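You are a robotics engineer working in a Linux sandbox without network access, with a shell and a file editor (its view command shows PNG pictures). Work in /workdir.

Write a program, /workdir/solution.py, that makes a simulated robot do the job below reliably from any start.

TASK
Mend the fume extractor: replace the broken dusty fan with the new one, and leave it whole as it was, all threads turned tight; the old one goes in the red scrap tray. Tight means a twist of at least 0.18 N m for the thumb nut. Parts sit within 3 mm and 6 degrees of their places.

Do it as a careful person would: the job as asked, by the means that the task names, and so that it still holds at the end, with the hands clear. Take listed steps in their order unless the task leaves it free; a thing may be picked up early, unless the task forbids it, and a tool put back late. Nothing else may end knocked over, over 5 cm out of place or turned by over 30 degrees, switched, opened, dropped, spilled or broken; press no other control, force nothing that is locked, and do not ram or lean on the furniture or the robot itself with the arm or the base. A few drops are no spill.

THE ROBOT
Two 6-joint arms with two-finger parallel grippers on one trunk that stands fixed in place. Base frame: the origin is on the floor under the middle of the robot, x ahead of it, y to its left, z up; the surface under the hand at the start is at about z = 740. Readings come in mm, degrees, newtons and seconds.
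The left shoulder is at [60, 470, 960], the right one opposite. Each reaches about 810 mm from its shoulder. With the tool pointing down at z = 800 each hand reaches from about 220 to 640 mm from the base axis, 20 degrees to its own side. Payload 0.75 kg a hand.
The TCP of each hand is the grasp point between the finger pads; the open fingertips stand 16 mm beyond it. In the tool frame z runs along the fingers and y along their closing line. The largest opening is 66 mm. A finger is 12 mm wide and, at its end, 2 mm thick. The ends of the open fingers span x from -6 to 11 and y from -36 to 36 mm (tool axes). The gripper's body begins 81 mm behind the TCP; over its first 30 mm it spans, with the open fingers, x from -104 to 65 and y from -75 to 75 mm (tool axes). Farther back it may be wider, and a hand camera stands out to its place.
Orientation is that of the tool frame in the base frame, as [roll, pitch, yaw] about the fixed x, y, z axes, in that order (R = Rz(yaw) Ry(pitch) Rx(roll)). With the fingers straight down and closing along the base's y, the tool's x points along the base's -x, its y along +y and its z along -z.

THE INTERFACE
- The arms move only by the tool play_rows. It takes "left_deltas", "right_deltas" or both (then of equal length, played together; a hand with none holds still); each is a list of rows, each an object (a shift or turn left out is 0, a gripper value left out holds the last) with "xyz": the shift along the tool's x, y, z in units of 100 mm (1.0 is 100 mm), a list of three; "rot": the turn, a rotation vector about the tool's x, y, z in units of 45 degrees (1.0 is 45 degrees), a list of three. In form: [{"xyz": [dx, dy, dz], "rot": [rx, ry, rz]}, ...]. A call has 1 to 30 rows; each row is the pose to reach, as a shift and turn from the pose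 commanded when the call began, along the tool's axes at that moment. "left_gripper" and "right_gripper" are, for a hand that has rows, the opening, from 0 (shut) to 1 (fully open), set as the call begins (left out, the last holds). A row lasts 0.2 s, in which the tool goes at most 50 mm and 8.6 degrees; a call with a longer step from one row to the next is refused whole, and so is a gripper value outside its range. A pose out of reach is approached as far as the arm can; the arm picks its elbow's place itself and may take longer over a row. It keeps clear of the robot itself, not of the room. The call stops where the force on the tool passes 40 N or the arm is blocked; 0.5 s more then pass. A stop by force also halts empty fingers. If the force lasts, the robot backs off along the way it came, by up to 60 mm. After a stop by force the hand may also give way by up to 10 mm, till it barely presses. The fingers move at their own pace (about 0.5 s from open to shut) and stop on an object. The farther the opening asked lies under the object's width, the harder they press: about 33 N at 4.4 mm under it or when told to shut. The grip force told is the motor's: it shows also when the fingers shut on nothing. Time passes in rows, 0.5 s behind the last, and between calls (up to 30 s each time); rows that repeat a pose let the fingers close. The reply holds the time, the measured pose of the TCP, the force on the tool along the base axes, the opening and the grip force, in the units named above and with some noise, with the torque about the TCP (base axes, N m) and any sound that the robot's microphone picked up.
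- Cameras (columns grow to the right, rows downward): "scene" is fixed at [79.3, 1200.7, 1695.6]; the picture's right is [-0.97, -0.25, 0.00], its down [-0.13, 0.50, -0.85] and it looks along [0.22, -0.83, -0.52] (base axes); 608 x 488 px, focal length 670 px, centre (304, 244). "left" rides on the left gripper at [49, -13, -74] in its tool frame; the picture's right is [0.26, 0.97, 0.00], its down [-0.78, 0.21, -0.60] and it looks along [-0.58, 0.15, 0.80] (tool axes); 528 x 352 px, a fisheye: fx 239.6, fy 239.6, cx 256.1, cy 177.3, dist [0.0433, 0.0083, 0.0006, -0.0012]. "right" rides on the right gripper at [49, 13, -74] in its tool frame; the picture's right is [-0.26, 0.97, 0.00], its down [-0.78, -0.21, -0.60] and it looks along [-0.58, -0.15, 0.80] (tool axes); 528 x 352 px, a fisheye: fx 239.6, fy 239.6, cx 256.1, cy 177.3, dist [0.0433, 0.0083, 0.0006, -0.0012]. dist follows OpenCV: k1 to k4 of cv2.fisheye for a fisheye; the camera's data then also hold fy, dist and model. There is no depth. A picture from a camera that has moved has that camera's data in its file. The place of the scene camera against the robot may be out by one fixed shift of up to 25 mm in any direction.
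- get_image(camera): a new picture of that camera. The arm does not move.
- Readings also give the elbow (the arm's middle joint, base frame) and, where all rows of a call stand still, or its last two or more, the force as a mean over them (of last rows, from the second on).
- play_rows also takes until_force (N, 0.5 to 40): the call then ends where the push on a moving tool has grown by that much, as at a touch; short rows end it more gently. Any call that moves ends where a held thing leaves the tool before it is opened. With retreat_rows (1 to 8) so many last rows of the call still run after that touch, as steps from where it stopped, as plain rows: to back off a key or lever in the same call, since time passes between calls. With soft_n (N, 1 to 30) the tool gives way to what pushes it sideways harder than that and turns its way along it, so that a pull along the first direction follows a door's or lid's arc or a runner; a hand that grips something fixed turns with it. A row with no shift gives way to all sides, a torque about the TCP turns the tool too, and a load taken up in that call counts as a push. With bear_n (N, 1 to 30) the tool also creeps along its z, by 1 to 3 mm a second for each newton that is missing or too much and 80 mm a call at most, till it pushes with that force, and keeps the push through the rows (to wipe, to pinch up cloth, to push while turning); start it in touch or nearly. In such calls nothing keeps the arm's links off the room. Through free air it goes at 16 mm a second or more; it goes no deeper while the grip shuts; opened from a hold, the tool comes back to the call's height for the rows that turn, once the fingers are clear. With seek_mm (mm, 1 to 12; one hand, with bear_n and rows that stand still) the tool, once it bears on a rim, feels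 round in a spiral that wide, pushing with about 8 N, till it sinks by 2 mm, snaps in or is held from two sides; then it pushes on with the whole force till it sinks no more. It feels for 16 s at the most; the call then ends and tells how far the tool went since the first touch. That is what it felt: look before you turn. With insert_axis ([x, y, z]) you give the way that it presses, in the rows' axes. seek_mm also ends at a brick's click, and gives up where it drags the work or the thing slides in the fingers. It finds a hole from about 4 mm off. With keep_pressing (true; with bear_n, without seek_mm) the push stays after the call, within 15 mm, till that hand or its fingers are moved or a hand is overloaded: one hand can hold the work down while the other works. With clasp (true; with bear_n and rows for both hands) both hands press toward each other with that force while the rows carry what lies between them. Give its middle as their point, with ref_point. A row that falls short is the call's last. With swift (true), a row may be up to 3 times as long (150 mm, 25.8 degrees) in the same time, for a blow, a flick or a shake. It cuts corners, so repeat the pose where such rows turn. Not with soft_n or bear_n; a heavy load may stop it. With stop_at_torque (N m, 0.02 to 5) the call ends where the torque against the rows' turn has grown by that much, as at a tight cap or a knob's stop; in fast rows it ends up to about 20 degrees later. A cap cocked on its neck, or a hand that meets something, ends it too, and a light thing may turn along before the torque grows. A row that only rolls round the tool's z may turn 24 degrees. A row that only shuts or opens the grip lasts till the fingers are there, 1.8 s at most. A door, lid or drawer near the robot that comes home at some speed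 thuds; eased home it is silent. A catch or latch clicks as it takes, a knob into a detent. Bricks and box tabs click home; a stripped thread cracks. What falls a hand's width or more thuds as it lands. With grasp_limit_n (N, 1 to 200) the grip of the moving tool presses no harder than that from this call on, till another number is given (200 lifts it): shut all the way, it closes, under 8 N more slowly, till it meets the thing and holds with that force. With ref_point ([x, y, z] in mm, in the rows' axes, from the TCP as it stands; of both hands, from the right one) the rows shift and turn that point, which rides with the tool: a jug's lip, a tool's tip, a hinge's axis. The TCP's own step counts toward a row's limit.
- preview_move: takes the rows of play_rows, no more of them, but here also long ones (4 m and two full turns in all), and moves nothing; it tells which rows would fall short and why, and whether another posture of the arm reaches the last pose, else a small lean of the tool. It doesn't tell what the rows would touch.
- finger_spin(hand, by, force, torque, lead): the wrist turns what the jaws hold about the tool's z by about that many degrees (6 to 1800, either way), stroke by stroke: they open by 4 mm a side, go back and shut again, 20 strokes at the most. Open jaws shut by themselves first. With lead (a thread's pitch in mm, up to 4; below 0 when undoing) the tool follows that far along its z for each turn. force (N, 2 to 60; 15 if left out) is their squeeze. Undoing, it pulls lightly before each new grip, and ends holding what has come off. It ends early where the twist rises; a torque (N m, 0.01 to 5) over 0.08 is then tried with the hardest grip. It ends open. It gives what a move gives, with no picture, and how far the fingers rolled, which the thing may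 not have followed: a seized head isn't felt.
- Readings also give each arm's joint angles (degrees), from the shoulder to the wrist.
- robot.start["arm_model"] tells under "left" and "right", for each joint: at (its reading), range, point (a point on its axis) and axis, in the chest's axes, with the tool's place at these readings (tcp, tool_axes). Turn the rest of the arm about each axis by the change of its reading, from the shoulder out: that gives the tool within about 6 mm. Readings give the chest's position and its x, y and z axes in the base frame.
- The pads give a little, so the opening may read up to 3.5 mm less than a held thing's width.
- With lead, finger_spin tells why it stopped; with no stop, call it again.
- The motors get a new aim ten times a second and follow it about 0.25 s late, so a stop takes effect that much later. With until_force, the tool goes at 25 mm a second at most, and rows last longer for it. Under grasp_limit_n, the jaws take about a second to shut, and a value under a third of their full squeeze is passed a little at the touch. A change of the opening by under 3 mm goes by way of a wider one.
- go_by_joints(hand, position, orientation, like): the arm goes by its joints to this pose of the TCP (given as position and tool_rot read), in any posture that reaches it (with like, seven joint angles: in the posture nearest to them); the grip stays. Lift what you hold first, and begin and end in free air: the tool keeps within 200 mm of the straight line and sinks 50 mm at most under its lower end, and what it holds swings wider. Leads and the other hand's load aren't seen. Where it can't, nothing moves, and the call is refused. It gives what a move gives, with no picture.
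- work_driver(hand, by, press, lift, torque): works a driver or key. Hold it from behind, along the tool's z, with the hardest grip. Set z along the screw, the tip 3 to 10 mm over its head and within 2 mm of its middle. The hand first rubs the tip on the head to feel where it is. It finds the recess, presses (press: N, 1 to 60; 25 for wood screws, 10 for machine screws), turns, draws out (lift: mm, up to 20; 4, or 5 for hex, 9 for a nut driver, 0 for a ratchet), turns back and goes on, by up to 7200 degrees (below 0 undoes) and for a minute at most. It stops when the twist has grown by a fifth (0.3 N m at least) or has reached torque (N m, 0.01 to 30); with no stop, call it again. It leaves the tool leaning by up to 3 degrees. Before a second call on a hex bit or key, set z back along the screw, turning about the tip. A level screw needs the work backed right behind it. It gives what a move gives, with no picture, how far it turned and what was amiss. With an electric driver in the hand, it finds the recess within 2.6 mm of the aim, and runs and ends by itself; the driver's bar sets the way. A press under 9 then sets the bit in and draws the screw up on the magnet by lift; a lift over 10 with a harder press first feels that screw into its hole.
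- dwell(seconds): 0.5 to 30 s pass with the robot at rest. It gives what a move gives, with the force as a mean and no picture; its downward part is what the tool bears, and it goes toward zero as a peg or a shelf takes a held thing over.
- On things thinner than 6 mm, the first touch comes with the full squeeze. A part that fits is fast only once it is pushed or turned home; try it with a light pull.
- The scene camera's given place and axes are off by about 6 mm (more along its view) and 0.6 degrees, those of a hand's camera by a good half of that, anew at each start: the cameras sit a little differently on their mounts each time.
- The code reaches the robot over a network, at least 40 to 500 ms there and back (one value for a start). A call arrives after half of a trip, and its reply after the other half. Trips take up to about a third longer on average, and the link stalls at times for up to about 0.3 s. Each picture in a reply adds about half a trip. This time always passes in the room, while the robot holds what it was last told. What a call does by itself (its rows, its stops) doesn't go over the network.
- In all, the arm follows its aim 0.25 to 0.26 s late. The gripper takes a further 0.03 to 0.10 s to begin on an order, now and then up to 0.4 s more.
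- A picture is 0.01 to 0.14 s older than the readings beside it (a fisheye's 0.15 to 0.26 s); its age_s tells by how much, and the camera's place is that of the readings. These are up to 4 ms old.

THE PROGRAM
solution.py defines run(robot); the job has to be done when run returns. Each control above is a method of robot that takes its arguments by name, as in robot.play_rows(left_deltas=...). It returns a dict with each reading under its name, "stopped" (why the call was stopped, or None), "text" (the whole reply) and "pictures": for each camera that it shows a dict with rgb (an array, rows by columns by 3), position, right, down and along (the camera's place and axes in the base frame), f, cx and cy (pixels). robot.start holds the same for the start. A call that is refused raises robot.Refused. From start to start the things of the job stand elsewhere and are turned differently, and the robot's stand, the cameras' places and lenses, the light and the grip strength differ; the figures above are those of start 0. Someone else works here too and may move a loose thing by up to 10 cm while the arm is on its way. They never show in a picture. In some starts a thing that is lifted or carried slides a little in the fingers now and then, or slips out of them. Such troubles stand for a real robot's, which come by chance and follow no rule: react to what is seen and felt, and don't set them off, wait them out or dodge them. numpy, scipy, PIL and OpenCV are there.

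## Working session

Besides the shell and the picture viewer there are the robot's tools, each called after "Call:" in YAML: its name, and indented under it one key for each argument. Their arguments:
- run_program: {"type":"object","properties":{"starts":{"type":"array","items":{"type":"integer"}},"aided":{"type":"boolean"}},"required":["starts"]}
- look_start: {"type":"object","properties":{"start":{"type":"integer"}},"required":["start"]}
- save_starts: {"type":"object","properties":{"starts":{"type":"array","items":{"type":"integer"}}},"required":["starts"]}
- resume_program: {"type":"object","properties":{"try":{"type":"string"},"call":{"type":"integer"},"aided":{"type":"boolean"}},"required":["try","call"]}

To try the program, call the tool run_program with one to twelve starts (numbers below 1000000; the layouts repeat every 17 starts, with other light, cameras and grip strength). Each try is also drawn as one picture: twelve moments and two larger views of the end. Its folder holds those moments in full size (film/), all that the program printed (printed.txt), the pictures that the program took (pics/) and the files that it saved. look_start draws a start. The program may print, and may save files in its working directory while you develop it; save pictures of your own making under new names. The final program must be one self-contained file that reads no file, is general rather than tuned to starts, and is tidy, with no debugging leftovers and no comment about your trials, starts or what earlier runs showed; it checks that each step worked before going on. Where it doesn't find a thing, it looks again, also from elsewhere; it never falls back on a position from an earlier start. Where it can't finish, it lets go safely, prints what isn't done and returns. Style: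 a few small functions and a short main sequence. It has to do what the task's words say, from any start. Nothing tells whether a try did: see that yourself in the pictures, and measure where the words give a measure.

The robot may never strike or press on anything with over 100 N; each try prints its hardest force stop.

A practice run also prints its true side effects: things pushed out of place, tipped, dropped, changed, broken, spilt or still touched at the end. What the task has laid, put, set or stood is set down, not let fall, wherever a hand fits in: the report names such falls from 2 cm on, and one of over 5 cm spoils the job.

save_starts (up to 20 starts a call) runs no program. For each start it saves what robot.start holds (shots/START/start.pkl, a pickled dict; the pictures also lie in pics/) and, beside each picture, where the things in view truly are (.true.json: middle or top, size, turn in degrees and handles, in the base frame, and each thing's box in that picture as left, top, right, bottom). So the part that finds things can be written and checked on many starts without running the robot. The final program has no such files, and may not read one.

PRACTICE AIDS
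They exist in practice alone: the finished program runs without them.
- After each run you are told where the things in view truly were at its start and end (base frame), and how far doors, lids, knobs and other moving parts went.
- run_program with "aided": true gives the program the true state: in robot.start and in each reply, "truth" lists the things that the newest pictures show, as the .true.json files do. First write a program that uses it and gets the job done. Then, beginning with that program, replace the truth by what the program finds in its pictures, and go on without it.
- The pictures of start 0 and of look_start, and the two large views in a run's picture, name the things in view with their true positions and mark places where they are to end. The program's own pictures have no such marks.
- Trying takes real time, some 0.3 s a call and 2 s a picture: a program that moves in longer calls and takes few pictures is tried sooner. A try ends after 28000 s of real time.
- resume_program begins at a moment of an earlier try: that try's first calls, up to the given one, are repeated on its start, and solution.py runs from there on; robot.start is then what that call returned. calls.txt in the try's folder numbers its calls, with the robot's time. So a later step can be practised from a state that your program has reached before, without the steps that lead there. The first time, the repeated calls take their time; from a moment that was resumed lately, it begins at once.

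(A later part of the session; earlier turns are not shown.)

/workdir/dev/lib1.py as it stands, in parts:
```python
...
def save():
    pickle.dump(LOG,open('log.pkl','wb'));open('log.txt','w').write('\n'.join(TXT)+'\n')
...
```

View /workdir/runs/052_start220/film.png

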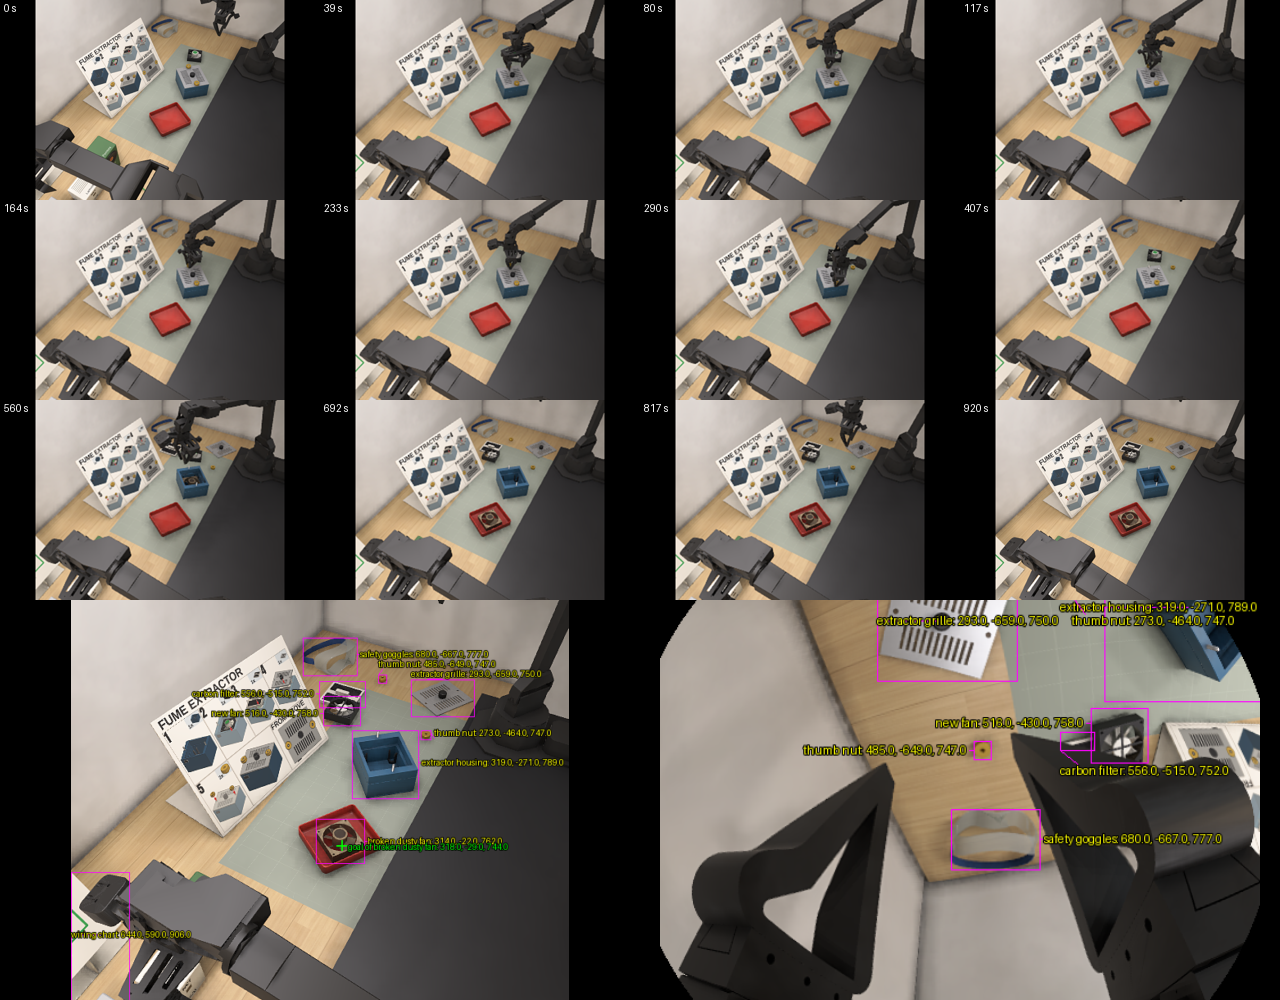

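```bash
cd /workdir; ls runs/052_start220/pics | grep png | sort -n | tail -60 | tr '\n' ' '; cat dev/pics.py; cat src/e_job.py
```

```text
373_right.png 376_right.png 379_right.png 384_right.png 392_right.png 396_right.png 400_right.png 405_right.png 408_right.png 412_right.png 415_right.png 420_right.png 426_right.png 431_right.png 435_right.png 439_right.png 445_right.png 448_right.png 453_right.png 460_right.png 469_right.png 472_right.png 476_right.png 479_right.png 482_right.png 485_right.png 488_right.png 491_right.png 499_right.png 502_right.png 505_right.png 508_right.png 511_right.png 515_right.png 518_right.png 521_right.png 528_right.png 531_right.png 534_right.png 538_right.png 541_right.png 544_right.png 547_right.png 550_right.png 557_right.png 561_right.png 564_right.png 567_right.png 570_right.png 573_right.png 576_right.png 579_right.png 587_right.png 590_right.png 593_right.png 596_right.png 599_right.png 602_right.png 605_right.png 609_right.png import sys,glob
exec(open('/workdir/dev/v1.py').read())
d=glob.glob(f'/workdir/runs/{sys.argv[1]}*')[0]
L={l['call']:l for l in pickle.load(open(d+'/log.pkl','rb'))}
ims=[]
crop=sys.argv[2]=='c'
for c in sys.argv[3:]:
    im=L[int(c)]['pic']['rgb'].copy()
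    if crop: im=cv2.resize(im[100:260,190:380],None,fx=2,fy=2,interpolation=cv2.INTER_CUBIC)
    cv2.putText(im,c,(5,20),0,.6,(255,255,0),2);ims.append(im)
sheet(ims,4 if crop else 3)


@dataclass(eq=False)
class Thing:
    name: str
    shape: Shape
    seat: np.ndarray = None     # its place in the extractor
    fitted: bool = False        # whether it is there
    pose: np.ndarray = None     # where it was last seen
    lost: bool = False          # whether it has fallen or been missed since
    origin: np.ndarray = None   # where it was last picked up
    grasp: np.ndarray = None    # the tool's pose in its frame, while it is held
    undone: float = 0.0         # of a nut: how many turns it is from tight


class Bench:
    """The arms and what is known of the things on the table."""

    def __init__(self, robot):
        self.right, self.left = Arm(robot, "right"), Arm(robot, "left")
        self.table, self.failures = TABLE, (Trouble, ValueError, robot.Refused)
        self.housing, self.tray = Thing("extractor", SHUT_HOUSING), Thing("scrap tray", TRAY)
        self.grille, self.filter = Thing("grille", GRILLE, flat(), True), Thing("filter", FILTER, FILTER_SEAT, True)
        self.old_fan, self.new_fan = Thing("old fan", FAN, FAN_SEAT, True), Thing("new fan", NEW_FAN, FAN_SEAT)
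        self.drawn = np.zeros(3)    # how far the extractor has been slid from its place
        self.nuts = [Thing("thumb nut", NUT, stud, True) for stud in STUDS]


# Getting about

def mirrored(arm, x, y, z):
    """An upright pose of the right hand, kept off the wall, or its like for the left one."""
    return flat(x, max(y, arm.wall + 110) if arm.hand == "right" else -y, z) @ DOWN


def safe_pose(bench, T, thing=None):
    """The tool's pose, raised till the fingers and what they hold pass over the extractor."""
    lowest = T[2, 3] - (thing.shape.hold + thing.shape.depth if thing else 18)
    return up(T, max(0, bench.table + SHUT_HOUSING.depth + STUD_HEIGHT + 22 - lowest))


def travel(bench, arm, T, within=3):
    """Goes up, across and down to the pose."""
    if apart(arm.pose, T) > 25 or abs(arm.roll_for(T) - arm.roll_for(arm.pose)) > 30:
        for stop in (safe_pose(bench, arm.pose, arm.load), safe_pose(bench, T, arm.load)):
            arm.go(stop, 4, 10 if apart(stop, arm.pose) < 5 else 30)
    arm.go(T, within, 12)


def viewpoint(arm, place, height, swing=0):
    """An upright pose over the place, or as near to that as the arm gets."""
    T = flat(*place[:3, 3] + [0, 0, height], arm.bearing(place))
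    shifts = sorted(product(range(-100, 500, 10), range(0, 100, 20)), key=lambda s: np.hypot(s[0] - 10, 2 * s[1]))
    poses = (flat(y=off_wall) @ T @ flat(-back, yaw=swing) @ DOWN for back, off_wall in shifts)
    return next((pose for pose in poses if arm.reaches(pose)), mirrored(arm, *LOOKOUTS[0]))


def stow(bench, arm):
    arm.go(safe_pose(bench, arm.pose), 5, 10)
    arm.jump(mirrored(arm, 280, -450, 1050))


# Seeing

LOOKOUTS = [(270, -260, 1050), (440, -240, 1050), (440, -470, 1050), (260, -500, 1050), (350, -660, 1050),
            (360, -70, 1050), (240, -20, 1050)]


def look_from(bench, arm, T):
    travel(bench, arm, safe_pose(bench, T), 6)
    return arm.look()


def twins(bench, thing):
    """The poses of the other things that look like this one."""
    return [bench.housing.pose @ other.seat if other.fitted else other.pose
            for other in (bench.old_fan, bench.new_fan, *bench.nuts)
            if other is not thing and other.shape.size == thing.shape.size]


def sightings(bench, view, thing, places, swing=180, spread=np.inf):
    """The poses at which the view shows the thing, the clearest first, around the places (pose, radius)."""
    spread = np.minimum(spread, thing.shape.spread)
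    matches = [match for place in places for match in view.matches(thing.shape, *place, swing, spread)]
    note("  see", thing.name, *[f"{T[:3, 3]} {yaw_of(T):.0f} {tilt_of(T):.0f} {q:.2f};" for T, q in sorted(matches, key=lambda m: -m[1])[:2]])  # DEV
    return [pose for pose, quality in sorted(matches, key=lambda match: -match[1])
            if quality > thing.shape.quality and pose[2, 3] > bench.table + thing.shape.depth - 25
            and all(norm((pose - twin)[:3, 3]) > 20 for twin in twins(bench, thing))]


def adopt(thing, poses):
    """Takes the first of the poses for the thing's. Tells whether there was one."""
    if poses:
        thing.pose = level(poses[0]) if tilt_of(poses[0]) < 4 else poses[0]
    return bool(poses)


def sight(bench, arm, thing, radius=15):
    """Looks for the thing near its last place, from where the hand is. Tells whether it was there."""
    view = arm.look()
    if arm.load:
        (w, h), depth = np.array(arm.load.shape.size) / 2, arm.load.shape.depth
        view.hide(carry(arm.pose @ inv(arm.load.grasp), list(product((-w, w), (-h, h), (0, -depth)))))
    return adopt(thing, sightings(bench, view, thing, [(thing.pose, radius)], radius * .8, (8, 8, 3, 2, 2, 5)))


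def confirm(bench, arm, thing, pose):
    """Checks a find from close by, once a second high view has shown that it is no picture on the leaflet."""
    height = LOOKOUTS[0][2] - pose[2, 3]
    aside = max((viewpoint(arm, flat(y=y) @ pose, height) for y in (-70, 70)), key=lambda T: apart(T, arm.pose))
    if not any(apart(T, pose) < 25 for T in sightings(bench, look_from(bench, arm, aside), thing, [(pose, 25)])):
        return False
    return adopt(thing, sightings(bench, look_from(bench, arm, viewpoint(arm, pose, 110)), thing, [(pose, 50)]))


def search(bench, arm, thing):
    """Looks for the thing around its last place and then over the whole table."""
    last, housing = thing.pose, bench.housing.pose
    lookouts, aloft = [mirrored(arm, *place) for place in LOOKOUTS], []
    yaw = 0 if last is None else yaw_of(last)
    if last is not None:
        lookouts.sort(key=lambda T: apart(T, last))
        lookouts.insert(0, viewpoint(arm, flat(*last[:2, 3], bench.table), 250))
        if thing.seat is not None and apart(last, housing) < 200:
            aloft = [(flat(*housing[:2, 3], z, yaw), 80)
                     for z in ((housing @ thing.seat)[2, 3], housing[2, 3] + thing.shape.depth)]
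    for lookout in lookouts:
        below = flat(*(lookout @ flat(-70))[:2, 3], bench.table + thing.shape.depth, yaw)
        poses = sightings(bench, look_from(bench, arm, lookout), thing, [(below, 330), *aloft])
        if poses and confirm(bench, arm, thing, poses[0]):
            return
    raise Trouble(f"the {thing.name} was not found")


def tip_over(bench, arm, thing):
    """Finds the filter where it has come to stand on its edge, and pushes it over onto its back."""
    rim = Thing(thing.name, FILTER_ON_EDGE, pose=thing.pose)
    search(bench, arm, rim)
    for side in (90, -90):
        front = level(rim.pose) @ flat(yaw=side) @ flat(FILTER.depth / 2)
        view = look_from(bench, arm, viewpoint(arm, front @ flat(80), 60))
        faces = [front @ flat(z=-rim.shape.depth / 2) @ pitch(90) @ flat(yaw=yaw) for yaw in (0, 90)]
        note("  face", side, *[view.fit(FILTER, face, (4, 4, 4, 2, 2, 2))[1] for face in faces])  # DEV
        if max(view.fit(FILTER, face, (4, 4, 4, 2, 2, 2))[1] for face in faces) > .45:
            arm.grip(0)
            travel(bench, arm, viewpoint(arm, front @ flat(45), 0))
            arm.move(viewpoint(arm, front @ flat(-45), 0), 5, False)
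            return free_hand(bench, arm)
    raise Trouble(f"the {thing.name} was not found")


def recover(bench, arm, thing):
    """Finds a thing that has fallen or been moved, and makes it lie so that it can be taken."""
    if thing in bench.nuts:
        return set_upright(bench, arm, thing)
    try:
        search(bench, arm, thing)
    except Trouble:
        if thing is not bench.filter:
            raise
        tip_over(bench, arm, thing)
        search(bench, arm, thing)


def locate(bench, arm, thing):
    """Measures the thing's pose from just above it, after a search if it isn't where it was."""
    if thing.fitted:
        locate(bench, arm, bench.housing)
        thing.pose = bench.housing.pose @ up(thing.seat, thing.undone * THREAD_PITCH)
        return
    for _ in range(3):
        if thing.lost:
            recover(bench, arm, thing)
        travel(bench, arm, safe_pose(bench, viewpoint(arm, thing.pose, 60)))
        thing.lost = not sight(bench, arm, thing)
        if not thing.lost:
            return
    raise Trouble(f"the {thing.name} was not seen clearly")


def calibrate(bench, arm, thing):
    """Finds the joints' offsets from several views of one level thing."""
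    height, seen = thing.pose[2, 3], []

    def misfit(x):
        errors = [inv(flat(*x[6:])) @ arm.chain(q + x[:6])[0] @ in_tool for q, in_tool in seen]
        drift = (arm.chain(seen[0][0] + x[:6])[0] - arm.chain(seen[0][0])[0])[:3, 3]
        return np.r_[.1 * x[:6], .3 * (x[8] - height), .2 * drift,
                     np.ravel([np.r_[2 * E[:3, 3], 5 * np.degrees(rotvec(E[:3, :3]))] for E in errors])]

    for back, aside, rise, swing in ((20, 0, 130, 0), (50, -35, 85, -35), (0, 35, 85, 35),
                                     (10, 0, 65, 80), (0, 0, 65, -80)):
        place = flat(*thing.pose[:2, 3], height, arm.bearing(thing.pose)) @ flat(-back, aside)
        view = look_from(bench, arm, viewpoint(arm, place, rise, swing))
        for pose in sightings(bench, view, thing, [(level(thing.pose), 50)], 15)[:1]:
            seen.append((arm.q, inv(arm.pose) @ pose))
            guess = np.r_[arm.offsets, pose[:3, 3], yaw_of(pose)]
            result = least_squares(misfit, guess, loss="soft_l1", f_scale=2, max_nfev=15)
            arm.offsets, thing.pose = result.x[:6], flat(*result.x[6:])
            note("calibrate", result.x, result.cost, abs(result.fun[10:]).max())  # DEV
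    if len(seen) < 4 or abs(result.fun[10:]).max() > 8:
        raise Trouble(f"the {thing.name} did not stay in view")


def scan_room(bench, arm, lookouts):
    room = room_map([look_from(bench, arm, mirrored(arm, *place)) for place in lookouts], bench.table)
    for nut in bench.nuts:
        if nut.pose is not None:
            room = np.minimum(room, distances(nut.pose) - 35)
    return room * (GRID[..., 1] > arm.wall)


def best_place(bench, thing, room, cost):
    """The cheapest place with room for the thing and for the hand."""
    need = max(thing.shape.radius, 45)
    cramped = 4 * np.maximum(0, need + 30 - room) + 40 * np.maximum(0, need - room)
    cost = np.where(room > .8 * need, cost + cramped, np.inf)
    if cost.min() == np.inf:
        raise Trouble(f"there is no room for the {thing.name}")
    return flat(*peak(-cost), bench.table + thing.shape.depth)


def parking_place(bench, arm, thing):
    """A place on the arm's own side for the thing, that leaves room for the larger parts still to come."""
    room, out, off = scan_room(bench, arm, LOOKOUTS[:5]), distances(arm.shoulder), distances(bench.housing.pose)
    ease = np.min([out - 215, 520 - out, off - 195, GRID[..., 1] - arm.wall - 115], axis=0)
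    ahead = np.roll(room, -15, axis=0)      # The gripper's body stands out to the front.
    cost = off + .5 * out + 3 * np.maximum(0, GRID[..., 1] + 220) + 4 * np.maximum(0, 70 - ahead)
    cost += np.select([ease > 0, ease > -25], [0, 2000], np.inf)    # Awkward places are a last resort.
    for part in (bench.grille, bench.filter):
        if part.fitted and part.shape.radius > thing.shape.radius:
            room = np.minimum(room, distances(best_place(bench, part, room, cost)) - part.shape.radius - 15)
    return best_place(bench, thing, room, cost)


# Handling

def hold_pose(shape, yaw, lean=0):
    return flat(0, 0, shape.hold - 10, yaw) @ pitch(-lean) @ flat(z=10) @ DOWN


def hits_housing(bench, T, part):
    """Whether the hand would meet the extractor or its studs at this pose, when it holds a part there."""
    T = inv(bench.housing.pose) @ T
    if apart(part, bench.housing.pose) < 75:
        x, _, z = carry(inv(T), [(*stud[:2, 3], STUD_HEIGHT) for stud in STUDS]).T
        return np.any((abs(x) < 26) & (z < -15) | (z < -58))
    x, y, z = carry(T, HAND).T
    return np.any((abs(x) < 78) & (abs(y) < 68) & (z < 4 + STUD_HEIGHT * (abs(y) < 40)))


def feasible(bench, arm, thing, place, grasp, stretch):
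    T = place @ grasp
    return (tilt_of(T) < 41 and all(arm.reaches(pose, stretch) for pose in (T, safe_pose(bench, T, thing)))
            and not hits_housing(bench, T, place))


def plan(bench, arm, thing, goals):
    """The least leaning grasp that serves to take the thing and to put it at one of the goals, and that goal."""
    def cost(place, grasp):
        return arm.roll_for(place @ grasp) ** 2 if feasible(bench, arm, thing, place, grasp, stretch) else np.inf

    for stretch, lean in product((597, 606), range(0, 41, 8)):
        grasps = [hold_pose(thing.shape, *way) for way in product(range(0, 360, thing.shape.grip_step), {lean, -lean})]
        options = [(start + cost(goal, G), G, goal)
                   for G in grasps if (start := cost(thing.pose, G)) < np.inf for goal in goals]
        total, grasp, goal = min(options, key=lambda option: option[0], default=(np.inf, None, None))
        if total < np.inf:
            note("plan", thing.name, stretch, lean, "roll", arm.roll_for(thing.pose @ grasp), arm.roll_for(goal @ grasp), goal)  # DEV
            return grasp, goal
    raise Trouble(f"the {thing.name} is out of reach")


def can_move(bench, arm, thing, goals):
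    with suppress(Trouble):
        return bool(plan(bench, arm, thing, goals))
    return False


def close_on(arm, thing, T):
    """Goes down to the pose and shuts the fingers, and checks that the thing is between them."""
    arm.go(T, 1.2, 7)
    note("  grip at", (arm.pose - T)[:3, 3], arm.command - arm.q)  # DEV
    if arm.miss(T) > 3:
        raise Trouble(f"the hand did not get to the {thing.name}")
< truncated lines 298-459 >
...rasp)
            lead = 6 * (goal - start)[:2, 3] / apart(goal, start)      # The arm trails its command.
            arm.move(flat(*lead, 2) @ goal @ housing.grasp, 5, False)
            arm.sink()
            housing.pose = level(arm.pose @ inv(housing.grasp))
            bench.drawn += (housing.pose - start)[:3, 3] * [1, 1, 0]
            free_hand(bench, arm)
        locate(bench, arm, housing)
    raise Trouble("the extractor does not slide")


def draw_near(bench, arm, blocked=None):
    """Slides the extractor if an upright hand cannot get well to both of its nuts, or to free a blocked thing."""
    def stretch(T):
        return max(apart(T @ stud, arm.shoulder) for stud in STUDS)

    def crowding(T):
        return sum(max(0, GRILLE.radius + other.shape.radius - apart(T, other.pose))
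                   for other in (bench.tray, bench.new_fan, *bench.nuts) if other.pose is not None and not other.fitted)

    locate(bench, arm, bench.housing)
    pose = bench.housing.pose
    if blocked or stretch(pose) > 570:
        places = [flat(x, y) @ pose for x, y in product(range(-200, 50, 5), range(-200, 105, 5))]
        places = [T for T in places if stretch(T) < 545 and (not blocked or apart(T, blocked.pose) > 220)]
        if not places:
            raise Trouble("the extractor is out of reach")
        slide(bench, arm, (min(places, key=lambda T: apart(T, pose) + 3 * crowding(T)) - pose)[:3, 3])


def put_back(bench, arm):
    locate(bench, arm, bench.housing)
    slide(bench, arm, -bench.drawn)


# A loose thumb nut

def on_extractor(bench, places):
    x, y = np.moveaxis((places - bench.housing.pose[:2, 3]) @ bench.housing.pose[:2, :2], -1, 0)
    return (abs(x) < 74) & (abs(y) < 62)


def brass_map(bench, views, nut):
    """How clearly two of the views show brass at each place of the table or the grille, but for the other nut."""
    maps = [[view.brass(floor + 8) for view in views] for floor in (bench.table, bench.housing.pose[2, 3])]
    low, high = np.sort(maps, axis=1)[:, -2]
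    return np.where(on_extractor(bench, GRID), high, low) * (distances(*twins(bench, nut)) > 18)


def best_rest(views, place, floors):
    """The way of lying, the pose and the score with which a nut near the place fits the views best."""
    guesses = [(shape, flat(*place, floor + shape.depth, yaw)) for shape in NUT_RESTS for floor in floors
               for yaw in range(0, 360, 10 if shape.tilt % 180 else 360)]
    scores = np.array([[view.likeness(*guess) for view in views] for guess in guesses])
    weights = np.maximum(scores.max((0, 2, 3)) - .8, 1e-3)     # A view may be hidden or dazzled.
    scores = np.average(scores, 1, weights)
    k, i, j = np.unravel_index(scores.argmax(), scores.shape)
    note("  lies", weights, *[f"{r.tilt}: {max(s.max() for s, g in zip(scores, guesses) if g[0] is r):.3f};" for r in NUT_RESTS], flat(i - 10, j - 10) @ guesses[k][1])  # DEV
    shape, pose = guesses[k][0], flat(i - 10, j - 10) @ guesses[k][1]
    if not shape.tilt % 180:
        top = up(pose, NUT.depth - shape.depth)
        shape = NUT_RESTS[-1] if np.median([view.unevenness(top) for view in views]) > .055 else NUT
        note("  uneven", np.array([view.unevenness(top) for view in views]))  # DEV
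        pose = up(top, shape.depth - NUT.depth)
    return shape, pose, scores.max()


def examine(bench, arm, nut, place):
    """Looks at the place from three sides. Tells whether the nut is there, and notes how it lies."""
    arm.grip(66)
    for _ in range(2):
        T = flat(*place, bench.table, arm.bearing(flat(*place)))
        views = [look_from(bench, arm, viewpoint(arm, T @ flat(yaw=swing) @ flat(-60), 0, swing))
                 for swing in (-110, 0, 110)]
        brass = brass_map(bench, views, nut) * (distances(T) < 150)
        note("examine", T, brass.max(), peak(brass))  # DEV
        if brass.max() < 10:
            return False
        place = GRID[(distances(flat(*peak(brass))) < 20) & (brass > brass.max() / 2)].mean(0)
        if apart(T, flat(*place)) < 30:
            top = bench.housing.pose[2, 3]
            floors = [top, top + THREAD_TURNS * THREAD_PITCH] if on_extractor(bench, place) else [bench.table]
            shape, pose, score = best_rest(views, place, floors)
            truths("nut")  # DEV
            if score > .8:
                nut.shape, nut.pose = shape, pose
                return True
    return False


def find_nut(bench, arm, nut):
    """Looks for the nut near its last place and then over the whole table."""
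    if examine(bench, arm, nut, nut.pose[:2, 3]):
        return
    locate(bench, arm, bench.housing)
    views = [look_from(bench, arm, mirrored(arm, *place)) for place in LOOKOUTS]
    by_bare_table = cv2.dilate(room_map(views, bench.table), np.ones((25, 25))) > 0
    brass = brass_map(bench, views, nut) * (by_bare_table | on_extractor(bench, GRID))
    for _ in range(3):
        if brass.max() > 10 and examine(bench, arm, nut, peak(brass)):
            return
        brass *= distances(flat(*peak(brass))) > 40
    raise Trouble("a thumb nut was not found")


def find_bay(bench, arm):
    """A place on the table that faces a side to which the hand can lean far over."""
    def clearance(bay):
        below_hand = carry(bay, [(0, 0, 0), (55, 0, 0), (110, 0, 0)])[:, :2]
        return min(map_coordinates(room, (below_hand - GRID[0, 0]).T / 4, order=0) + [15, 0, 0])

    room, out = scan_room(bench, arm, LOOKOUTS[:5]), distances(arm.shoulder)
    places = GRID[((room > 35) & (out > 260) & (out < 500))][::7]
    bays = [flat(*place, bench.table, arm.bearing(flat(*place)) + side)
            for place in places for side in (-90, -65, -40, 40, 65, 90)]
    for bay in sorted(bays, key=clearance, reverse=True):
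        if all(arm.reaches(up(bay, height) @ hold_pose(NUT, yaw, lean))
               for height in (15, 120) for yaw, lean in ((0, -40), (180, 40), (0, 0))):
            note("bay", bay, clearance(bay))  # DEV
            return bay
    raise Trouble("there is no room to stand a thumb nut up")


def set_upright(bench, arm, nut):
    """Finds the nut and stands it up: the hand takes it leaning one way and sets it down leaning the other."""
    find_nut(bench, arm, nut)
    if not can_move(bench, arm, nut, [nut.pose]) and not on_extractor(bench, nut.pose[:2, 3]):
        draw_near(bench, arm, blocked=nut)
    bay = find_bay(bench, arm) if nut.shape.tilt else None
    for _ in range(8):
        if not nut.shape.tilt:
            return
        if nut.shape.tilt == 180:
            nut.pose = flat(*nut.pose[:3, 3], yaw_of(bay))
        ready = apart(nut.pose, bay) < 25 and abs(wrap(yaw_of(nut.pose) - yaw_of(bay))) < 15
        goal = bay @ flat(yaw=180) @ tipped(-min(80, nut.shape.tilt)) if ready else bay
        goal = up(goal, bench.table - carry(goal, np.vstack(nut.shape.bodies))[:, 2].min())
        note("upright", nut.shape.tilt, ready, bay)  # DEV
        take(bench, arm, nut, [goal])
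        travel(bench, arm, up(goal, 10) @ nut.grasp, 2)
        arm.move(up(goal, -1) @ nut.grasp, 3, False)
        tell(arm, "  set")  # DEV
        nut.pose = goal
        let_go(arm)
        find_nut(bench, arm, nut)
    raise Trouble("a thumb nut does not stand upright")


# The threads

SWEEP = 158     # the wrist's roll to either side


def nut_grasp(bench, arm, nut, roll):
    """The tool's pose on a nut that sits on its stud, with the wrist at this roll."""
    height = (bench.housing.pose @ nut.seat)[2, 3] + THREAD_PITCH * np.clip(nut.undone, 0, THREAD_TURNS)
    return flat(*nut.pose[:2, 3], height) @ hold_pose(NUT, arm.bearing(nut.pose) - roll)


def reach_nut(bench, arm, nut):
    draw_near(bench, arm)
    nut.pose = bench.housing.pose @ up(nut.seat, THREAD_PITCH * max(0, nut.undone))
    arm.grip(NUT.handle + 16)
    travel(bench, arm, up(nut_grasp(bench, arm, nut, 0), 10))


def stroke(bench, arm, nut, start, angle, **options):
    """Takes the nut anew, with the wrist's roll at start, and turns it by the angle."""
    arm.grip(NUT.handle + 16)
    arm.go(up(nut_grasp(bench, arm, nut, arm.roll_for(arm.pose)), 10), 3, 8)
    arm.spin(start - arm.roll_for(arm.pose))
    if not sight(bench, arm, nut, 8):
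        raise Trouble("a thumb nut is not where it was")
    close_on(arm, nut, nut_grasp(bench, arm, nut, start))
    if angle > 0:
        arm.sink()
    arm.spin(angle, **options)
    nut.undone -= (arm.roll_for(arm.pose) - start) / 360
    note("stroke", nut.undone, arm.twist, arm.stopped, arm.pose[:3, 3], arm.command - arm.q)  # DEV


def nut_height(bench, nut):
    return (nut.pose - bench.housing.pose @ nut.seat)[2, 3]


def unscrew(bench, arm, nut):
    """Turns the nut till it has risen off its thread."""
    reach_nut(bench, arm, nut)
    while nut.undone < THREAD_TURNS + 1 or nut_height(bench, nut) < 2.2:
        if nut.undone > 2 * THREAD_TURNS:
            raise Trouble("a thumb nut does not come off")
        stroke(bench, arm, nut, SWEEP, -2 * SWEEP)
    nut.undone = THREAD_TURNS
    free_hand(bench, arm)


def firm_up(bench, arm, nut):
    """Turns the nut on in small steps. Returns the twist that it stood beyond the wrist's friction, if enough."""
    arm.grip(NUT.handle + 16)
    arm.spin(6, 3)
    friction, twists = max(arm.twist, 0), [0, 0]
    stroke(bench, arm, nut, -25, 2)
    for _ in range(12):
        arm.spin(4, 2)
        twists.append(arm.twist - friction)
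        note("firm", friction, np.array(twists))  # DEV
        if min(twists[-2:]) > .33 or min(twists[-3:]) > .22:
            return min(twists[-2:])
    return 0.0


def tighten(bench, arm, nut):
    """Turns the nut down till it sits on the grille and stands the twist."""
    reach_nut(bench, arm, nut)
    for _ in range(2 * THREAD_TURNS):
        stroke(bench, arm, nut, -SWEEP, 2 * SWEEP, rate=23 if nut.undone > 1.4 else 12, stop_at_torque=.25)
        if arm.stopped and (twist := firm_up(bench, arm, nut)):
            note("tight", nut.undone, nut_height(bench, nut))  # DEV
            if nut_height(bench, nut) < 4 and nut.undone < 1.5:
                nut.undone = 0
                print(f"A thumb nut is tight, at {twist:.2f} N m.")
                return free_hand(bench, arm)
            stroke(bench, arm, nut, SWEEP, -2 * SWEEP)
    raise Trouble("a thumb nut does not come tight")


# The job

def survey(bench, arm):
    stow(bench, bench.left)
    arm.jump(mirrored(arm, *LOOKOUTS[0]))
    arm.wall = arm.look().table_end()
    note("wall", arm.wall)  # DEV
    search(bench, arm, bench.housing)
    bench.housing.pose[2, 3] = TABLE + SHUT_HOUSING.depth
    calibrate(bench, arm, bench.housing)
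    bench.table = bench.housing.pose[2, 3] - SHUT_HOUSING.depth
    arm.wall = look_from(bench, arm, mirrored(arm, *LOOKOUTS[0])).table_end()   # Only now is the view true.
    note("wall", arm.wall)  # DEV
    search(bench, arm, bench.new_fan)
    search(bench, arm, bench.tray)


def set_aside(bench, arm, thing):
    """Lays a part on a free place of the table."""
    locate(bench, arm, thing)
    park(bench, arm, thing, parking_place(bench, arm, thing))
    if thing is bench.grille:
        bench.housing.shape = OPEN_HOUSING


def take_off(bench, arm, nut):
    if nut.fitted:
        unscrew(bench, arm, nut)
    set_aside(bench, arm, nut)


def scrap(bench, arm, fan):
    """Brings the fan to the tray, by way of the table if neither hand reaches both the extractor and the tray."""
    tray, left = bench.tray, bench.left

    def stretch(arm):
        return max(apart(thing.pose, arm.shoulder) for thing in (fan, tray))

    stow(bench, left)
    locate(bench, arm, fan)
    if min(stretch(arm), stretch(left)) > (640 if apart(fan.pose, bench.housing.pose) < 75 else 690):
        out = distances(arm.shoulder)
        onward = np.minimum(*(np.maximum(distances(a.shoulder), apart(tray.pose, a.shoulder)) for a in (arm, left)))
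        cost = np.where((out > 215) & (out < 630), 3 * np.maximum(out + 30, onward), np.inf)
        note("relay")  # DEV
        park(bench, arm, fan, best_place(bench, fan, scan_room(bench, arm, LOOKOUTS[:2] + LOOKOUTS[5:]), cost))
    if stretch(arm) > max(610, stretch(left) + 20):
        stow(bench, arm)
        arm = left
        calibrate(bench, arm, fan)
    search(bench, arm, tray)
    put_in(bench, arm, fan, tray, [flat(z=-1, yaw=yaw) for yaw in range(0, 360, 90)], 4, 6)
    stow(bench, left)


def fit(bench, arm, thing):
    """Puts a part into its place in the extractor."""
    locate(bench, arm, thing)
    if thing is bench.grille and apart(thing.pose, bench.housing.pose) < 130:
        set_aside(bench, arm, thing)    # It would hide the extractor.
    if thing in bench.nuts:
        draw_near(bench, arm)
    else:
        locate(bench, arm, bench.housing)
    seats = [thing.seat @ flat(0, 0, thing.undone * THREAD_PITCH, yaw) for yaw in range(0, 360, thing.shape.seat_step)]
    if not can_move(bench, arm, thing, [bench.housing.pose @ seat for seat in seats]):
        set_aside(bench, arm, thing)    # No one grasp serves both where it lies and at its seat.
    put_in(bench, arm, thing, bench.housing, seats, thing.shape.entry, 2.2)
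    thing.fitted = True
    if thing is bench.grille:
        bench.housing.shape = SHUT_HOUSING


def persist(bench, step, *things):
    """Runs a step; after trouble, frees the hands and runs it anew."""
    for attempt in range(6):
        try:
            for arm in (bench.right, bench.left) if attempt else ():
                arm.reset()
                free_hand(bench, arm)
            return step(bench, bench.right, *things)
        except bench.failures as trouble:
            note("TROUBLE", trouble)  # DEV
            print(f"Setback: {trouble}.")
            last = trouble
    raise last


def give_up(bench):
    """Lowers what a hand still holds till it touches, and lets go."""
    for arm in bench.left, bench.right:
        with suppress(*bench.failures):
            free_hand(bench, arm)


def run(robot):
    bench = Bench(robot)
    steps = [("find the parts", survey),
             *[("take off a thumb nut", take_off, nut) for nut in bench.nuts],
             *[(f"take off the {part.name}", set_aside, part) for part in (bench.grille, bench.filter)],
             ("put the old fan in the tray", scrap, bench.old_fan),
             *[(f"fit the {part.name}", fit, part) for part in (bench.new_fan, bench.filter, bench.grille)],
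             *[(f"{step.__name__} a thumb nut", step, nut) for nut in bench.nuts for step in (fit, tighten)],
             ("leave the extractor in its place", put_back),
             ("draw the hand back", stow)]
    for done, (name, *step) in enumerate(steps):
        note("STEP", name)  # DEV
        try:
            persist(bench, *step)
        except bench.failures as trouble:
            give_up(bench)
            print(f"Could not {name}: {trouble}. Not done: {'; '.join(todo for todo, *_ in steps[done:])}.")
            return
    print("The extractor is mended.")
```

```bash
cd /workdir; python3 - <<'E'
import glob,os,re
from PIL import Image, ImageDraw
fs=sorted(glob.glob('/workdir/runs/052_start220/pics/*.png'),key=lambda f:int(os.path.basename(f).split('_')[0]))
fs=[f for f in fs if 396<=int(os.path.basename(f).split('_')[0])<=476]
W=Image.new('RGB',(400*4,267*((len(fs)+3)//4)))
for i,f in enumerate(fs):
    im=Image.open(f).convert('RGB').resize((400,267)); ImageDraw.Draw(im).text((4,4),os.path.basename(f),fill='yellow'); W.paste(im,(400*(i%4),267*(i//4)))
W.save('/tmp/a.png')
E
sed -n 295,462p src/e_job.py
```

```text
    """Raises the grasped thing, and checks that it came free."""
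    start, arm.load, thing.origin, thing.fitted = arm.pose, thing, thing.pose, False
    arm.move(safe_pose(bench, up(start, 10), thing), 6)
    if arm.stopped or arm.push < -9.5:
        arm.move(start, 6, False)
        let_go(arm)
        thing.fitted = thing.seat is not None and norm((thing.pose - bench.housing.pose @ thing.seat)[:3, 3]) < 12
        raise Trouble(f"the {thing.name} is stuck")


def take(bench, arm, thing, goals):
    """Picks the thing up. Returns the goal that it was grasped for."""
    arm.grip(thing.shape.handle + 16)
    for _ in range(4):
        expected, (grasp, goal) = thing.pose, plan(bench, arm, thing, goals)
        travel(bench, arm, up(thing.pose @ grasp, 35))
        if not sight(bench, arm, thing):
            break
        if apart(thing.pose, expected) < 12:
            close_on(arm, thing, thing.pose @ grasp)
            lift(bench, arm, thing)
            return goal
    raise Trouble(f"the {thing.name} is not where it was")


def feel_load(arm):
    """Measures how the held thing sits in the fingers now."""
    thing, view, best = arm.load, arm.look(), (None, 0)
    shape, pads = HELD_NUT if thing.shape is NUT else thing.shape, thing.grasp @ flat(z=10)
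    for shift, angle in product((0, 4, 8), (0, -8, 8, -18, 18)):
        guess = arm.pose @ flat(z=10 + shift) @ pitch(angle) @ inv(pads)
        best = max(best, view.fit(shape, guess, (4, 1, 2, 1, 4, 4), pivot=pads), key=lambda match: match[1])
        if best[1] > .6:
            break
    if best[1] > .35:
        thing.grasp = inv(best[0]) @ arm.pose
    thing.pose = arm.pose @ inv(thing.grasp)
    note("  held", inv(DOWN) @ inv(thing.grasp), best[1])  # DEV


def check_grasp(bench, arm, seat):
    thing = arm.load
    if tilt_of(seat @ thing.grasp) > 12 and not feasible(bench, arm, thing, seat, thing.grasp, 612):
        raise Trouble(f"the {thing.name} has turned in the fingers")


def lower(bench, arm, seat, entry=4, slack=6):
    """Lowers the load onto its seat, which it meets from entry mm above on. It may rest up to slack mm high."""
    thing = arm.load
    for attempt in range(8):
        aim = seat @ flat(yaw=137 * attempt) @ flat(min(2, .5 * attempt)) @ flat(yaw=-137 * attempt)
        travel(bench, arm, up(aim, entry + 12) @ thing.grasp)
        feel_load(arm)
        check_grasp(bench, arm, seat)
        arm.go(up(aim, entry + 4) @ thing.grasp, slack / 3, 8)
        for height in np.linspace(entry, -3, int(entry / 8) + 2)[1:]:
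            arm.move(up(aim, height) @ thing.grasp, 3, False)
            if arm.stopped or (inv(seat) @ arm.pose @ inv(thing.grasp))[2, 3] > max(height, 0) + 4:
                break
        feel_load(arm)
        error = inv(seat) @ thing.pose
        note("lowered", thing.name, error)  # DEV
        if error[2, 3] < slack and tilt_of(error) < 4 + slack:
            return
        arm.move(up(arm.pose, entry + 12 - error[2, 3]), 5)
        check_grasp(bench, arm, seat)
    raise Trouble(f"the {thing.name} did not go into its place")


def let_go(arm):
    arm.grip(arm.load.shape.handle + 16)
    arm.move(up(arm.pose, 35), 8)


def recheck(bench, arm, base):
    """On the way with a load, looks past it at the base that it is meant for. Tells whether two looks show it moved."""
    first, height = base.pose, safe_pose(bench, up(arm.pose, -300), arm.load)[2, 3]
    x, y = (first - arm.pose)[:2, 3]
    heading = np.degrees(np.arctan2(y, x)) if np.hypot(x, y) > 100 else arm.bearing(first)
    for rise in (10, 60, 110):
        known = base.pose
        spot = flat(*known[:2, 3], height + rise, heading) @ flat(-arm.load.shape.radius - 90)
        poses = [spot @ flat(yaw=side) @ DOWN for side in (90, -90)]
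        travel(bench, arm, min(poses, key=lambda T: abs(arm.roll_for(T))), 6)
        if (sight(bench, arm, base) or sight(bench, arm, base, 120)) and apart(base.pose, known) < 14:
            if apart(base.pose, first) > 14:
                return True
            break
    base.pose = first
    return False


def park(bench, arm, thing, spot):
    """Moves the thing to the spot on the table, and checks it there."""
    lower(bench, arm, take(bench, arm, thing, [spot @ flat(yaw=yaw) for yaw in range(0, 360, 30)]))
    let_go(arm)
    if not sight(bench, arm, thing):
        raise Trouble(f"the {thing.name} is not where it was put")


def sits(thing, seat, slack):
    error, period = inv(seat) @ thing.pose, thing.shape.period
    askew = abs(wrap(yaw_of(error), period)) if period else 0
    return norm(error[:3, 3]) < 2 * slack and max(tilt_of(error), askew) < 4 + slack


def put_in(bench, arm, thing, base, seats, entry, slack):
    """Moves the thing to one of the seats in the base, unless it is there already, and checks it there."""
    if sits(thing, base.pose @ seats[0], slack):
        return
    seat = inv(base.pose) @ take(bench, arm, thing, [base.pose @ seat for seat in seats])
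    if recheck(bench, arm, base) and base is bench.housing:
        raise Trouble(f"the {base.name} was moved")
    lower(bench, arm, base.pose @ seat, entry, slack)
    let_go(arm)
    if not (sight(bench, arm, thing) and sits(thing, base.pose @ seat, slack)):
        raise Trouble(f"the {thing.name} does not sit in its place")
    note("placed", thing.name, inv(base.pose @ seat) @ thing.pose)  # DEV


def set_down(bench, arm):
    """Takes the load back to where it came from, or else lowers it till it touches."""
    thing = arm.load
    with suppress(Trouble):
        feel_load(arm)
        check_grasp(bench, arm, thing.origin)
        return lower(bench, arm, thing.origin, thing.shape.entry)
    if arm.load:
        arm.reset()
        arm.move(up(arm.pose, bench.table - arm.pose[2, 3]), 5, False, until_force=12)
        thing.pose, thing.lost = arm.pose @ inv(thing.grasp), True


def free_hand(bench, arm):
    """Sets down what the hand holds, and draws back."""
    if thing := arm.load:
        set_down(bench, arm)
    arm.grip(thing.shape.handle + 16 if thing else max(arm.opening, FAN.handle + 16))
    arm.go(safe_pose(bench, arm.pose), 5, 10)


def slide(bench, arm, shift):
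    """Slides the shut extractor over the table by the grille's knob."""
    housing = bench.housing
    goal = flat(*shift) @ housing.pose
    for _ in range(4):
        if apart(housing.pose, goal) < 15:
            return
        start, grasp = housing.pose, plan(bench, arm, housing, [goal])[0]
        arm.grip(GRILLE.handle + 16)
        travel(bench, arm, up(start @ grasp, 25))
        if sight(bench, arm, housing):
            close_on(arm, housing, housing.pose @ grasp)
            lead = 6 * (goal - start)[:2, 3] / apart(goal, start)      # The arm trails its command.
            arm.move(flat(*lead, 2) @ goal @ housing.grasp, 5, False)
            arm.sink()
            housing.pose = level(arm.pose @ inv(housing.grasp))
            bench.drawn += (housing.pose - start)[:3, 3] * [1, 1, 0]
            free_hand(bench, arm)
        locate(bench, arm, housing)
    raise Trouble("the extractor does not slide")


def draw_near(bench, arm, blocked=None):
    """Slides the extractor if an upright hand cannot get well to both of its nuts, or to free a blocked thing."""
    def stretch(T):
        return max(apart(T @ stud, arm.shoulder) for stud in STUDS)
```

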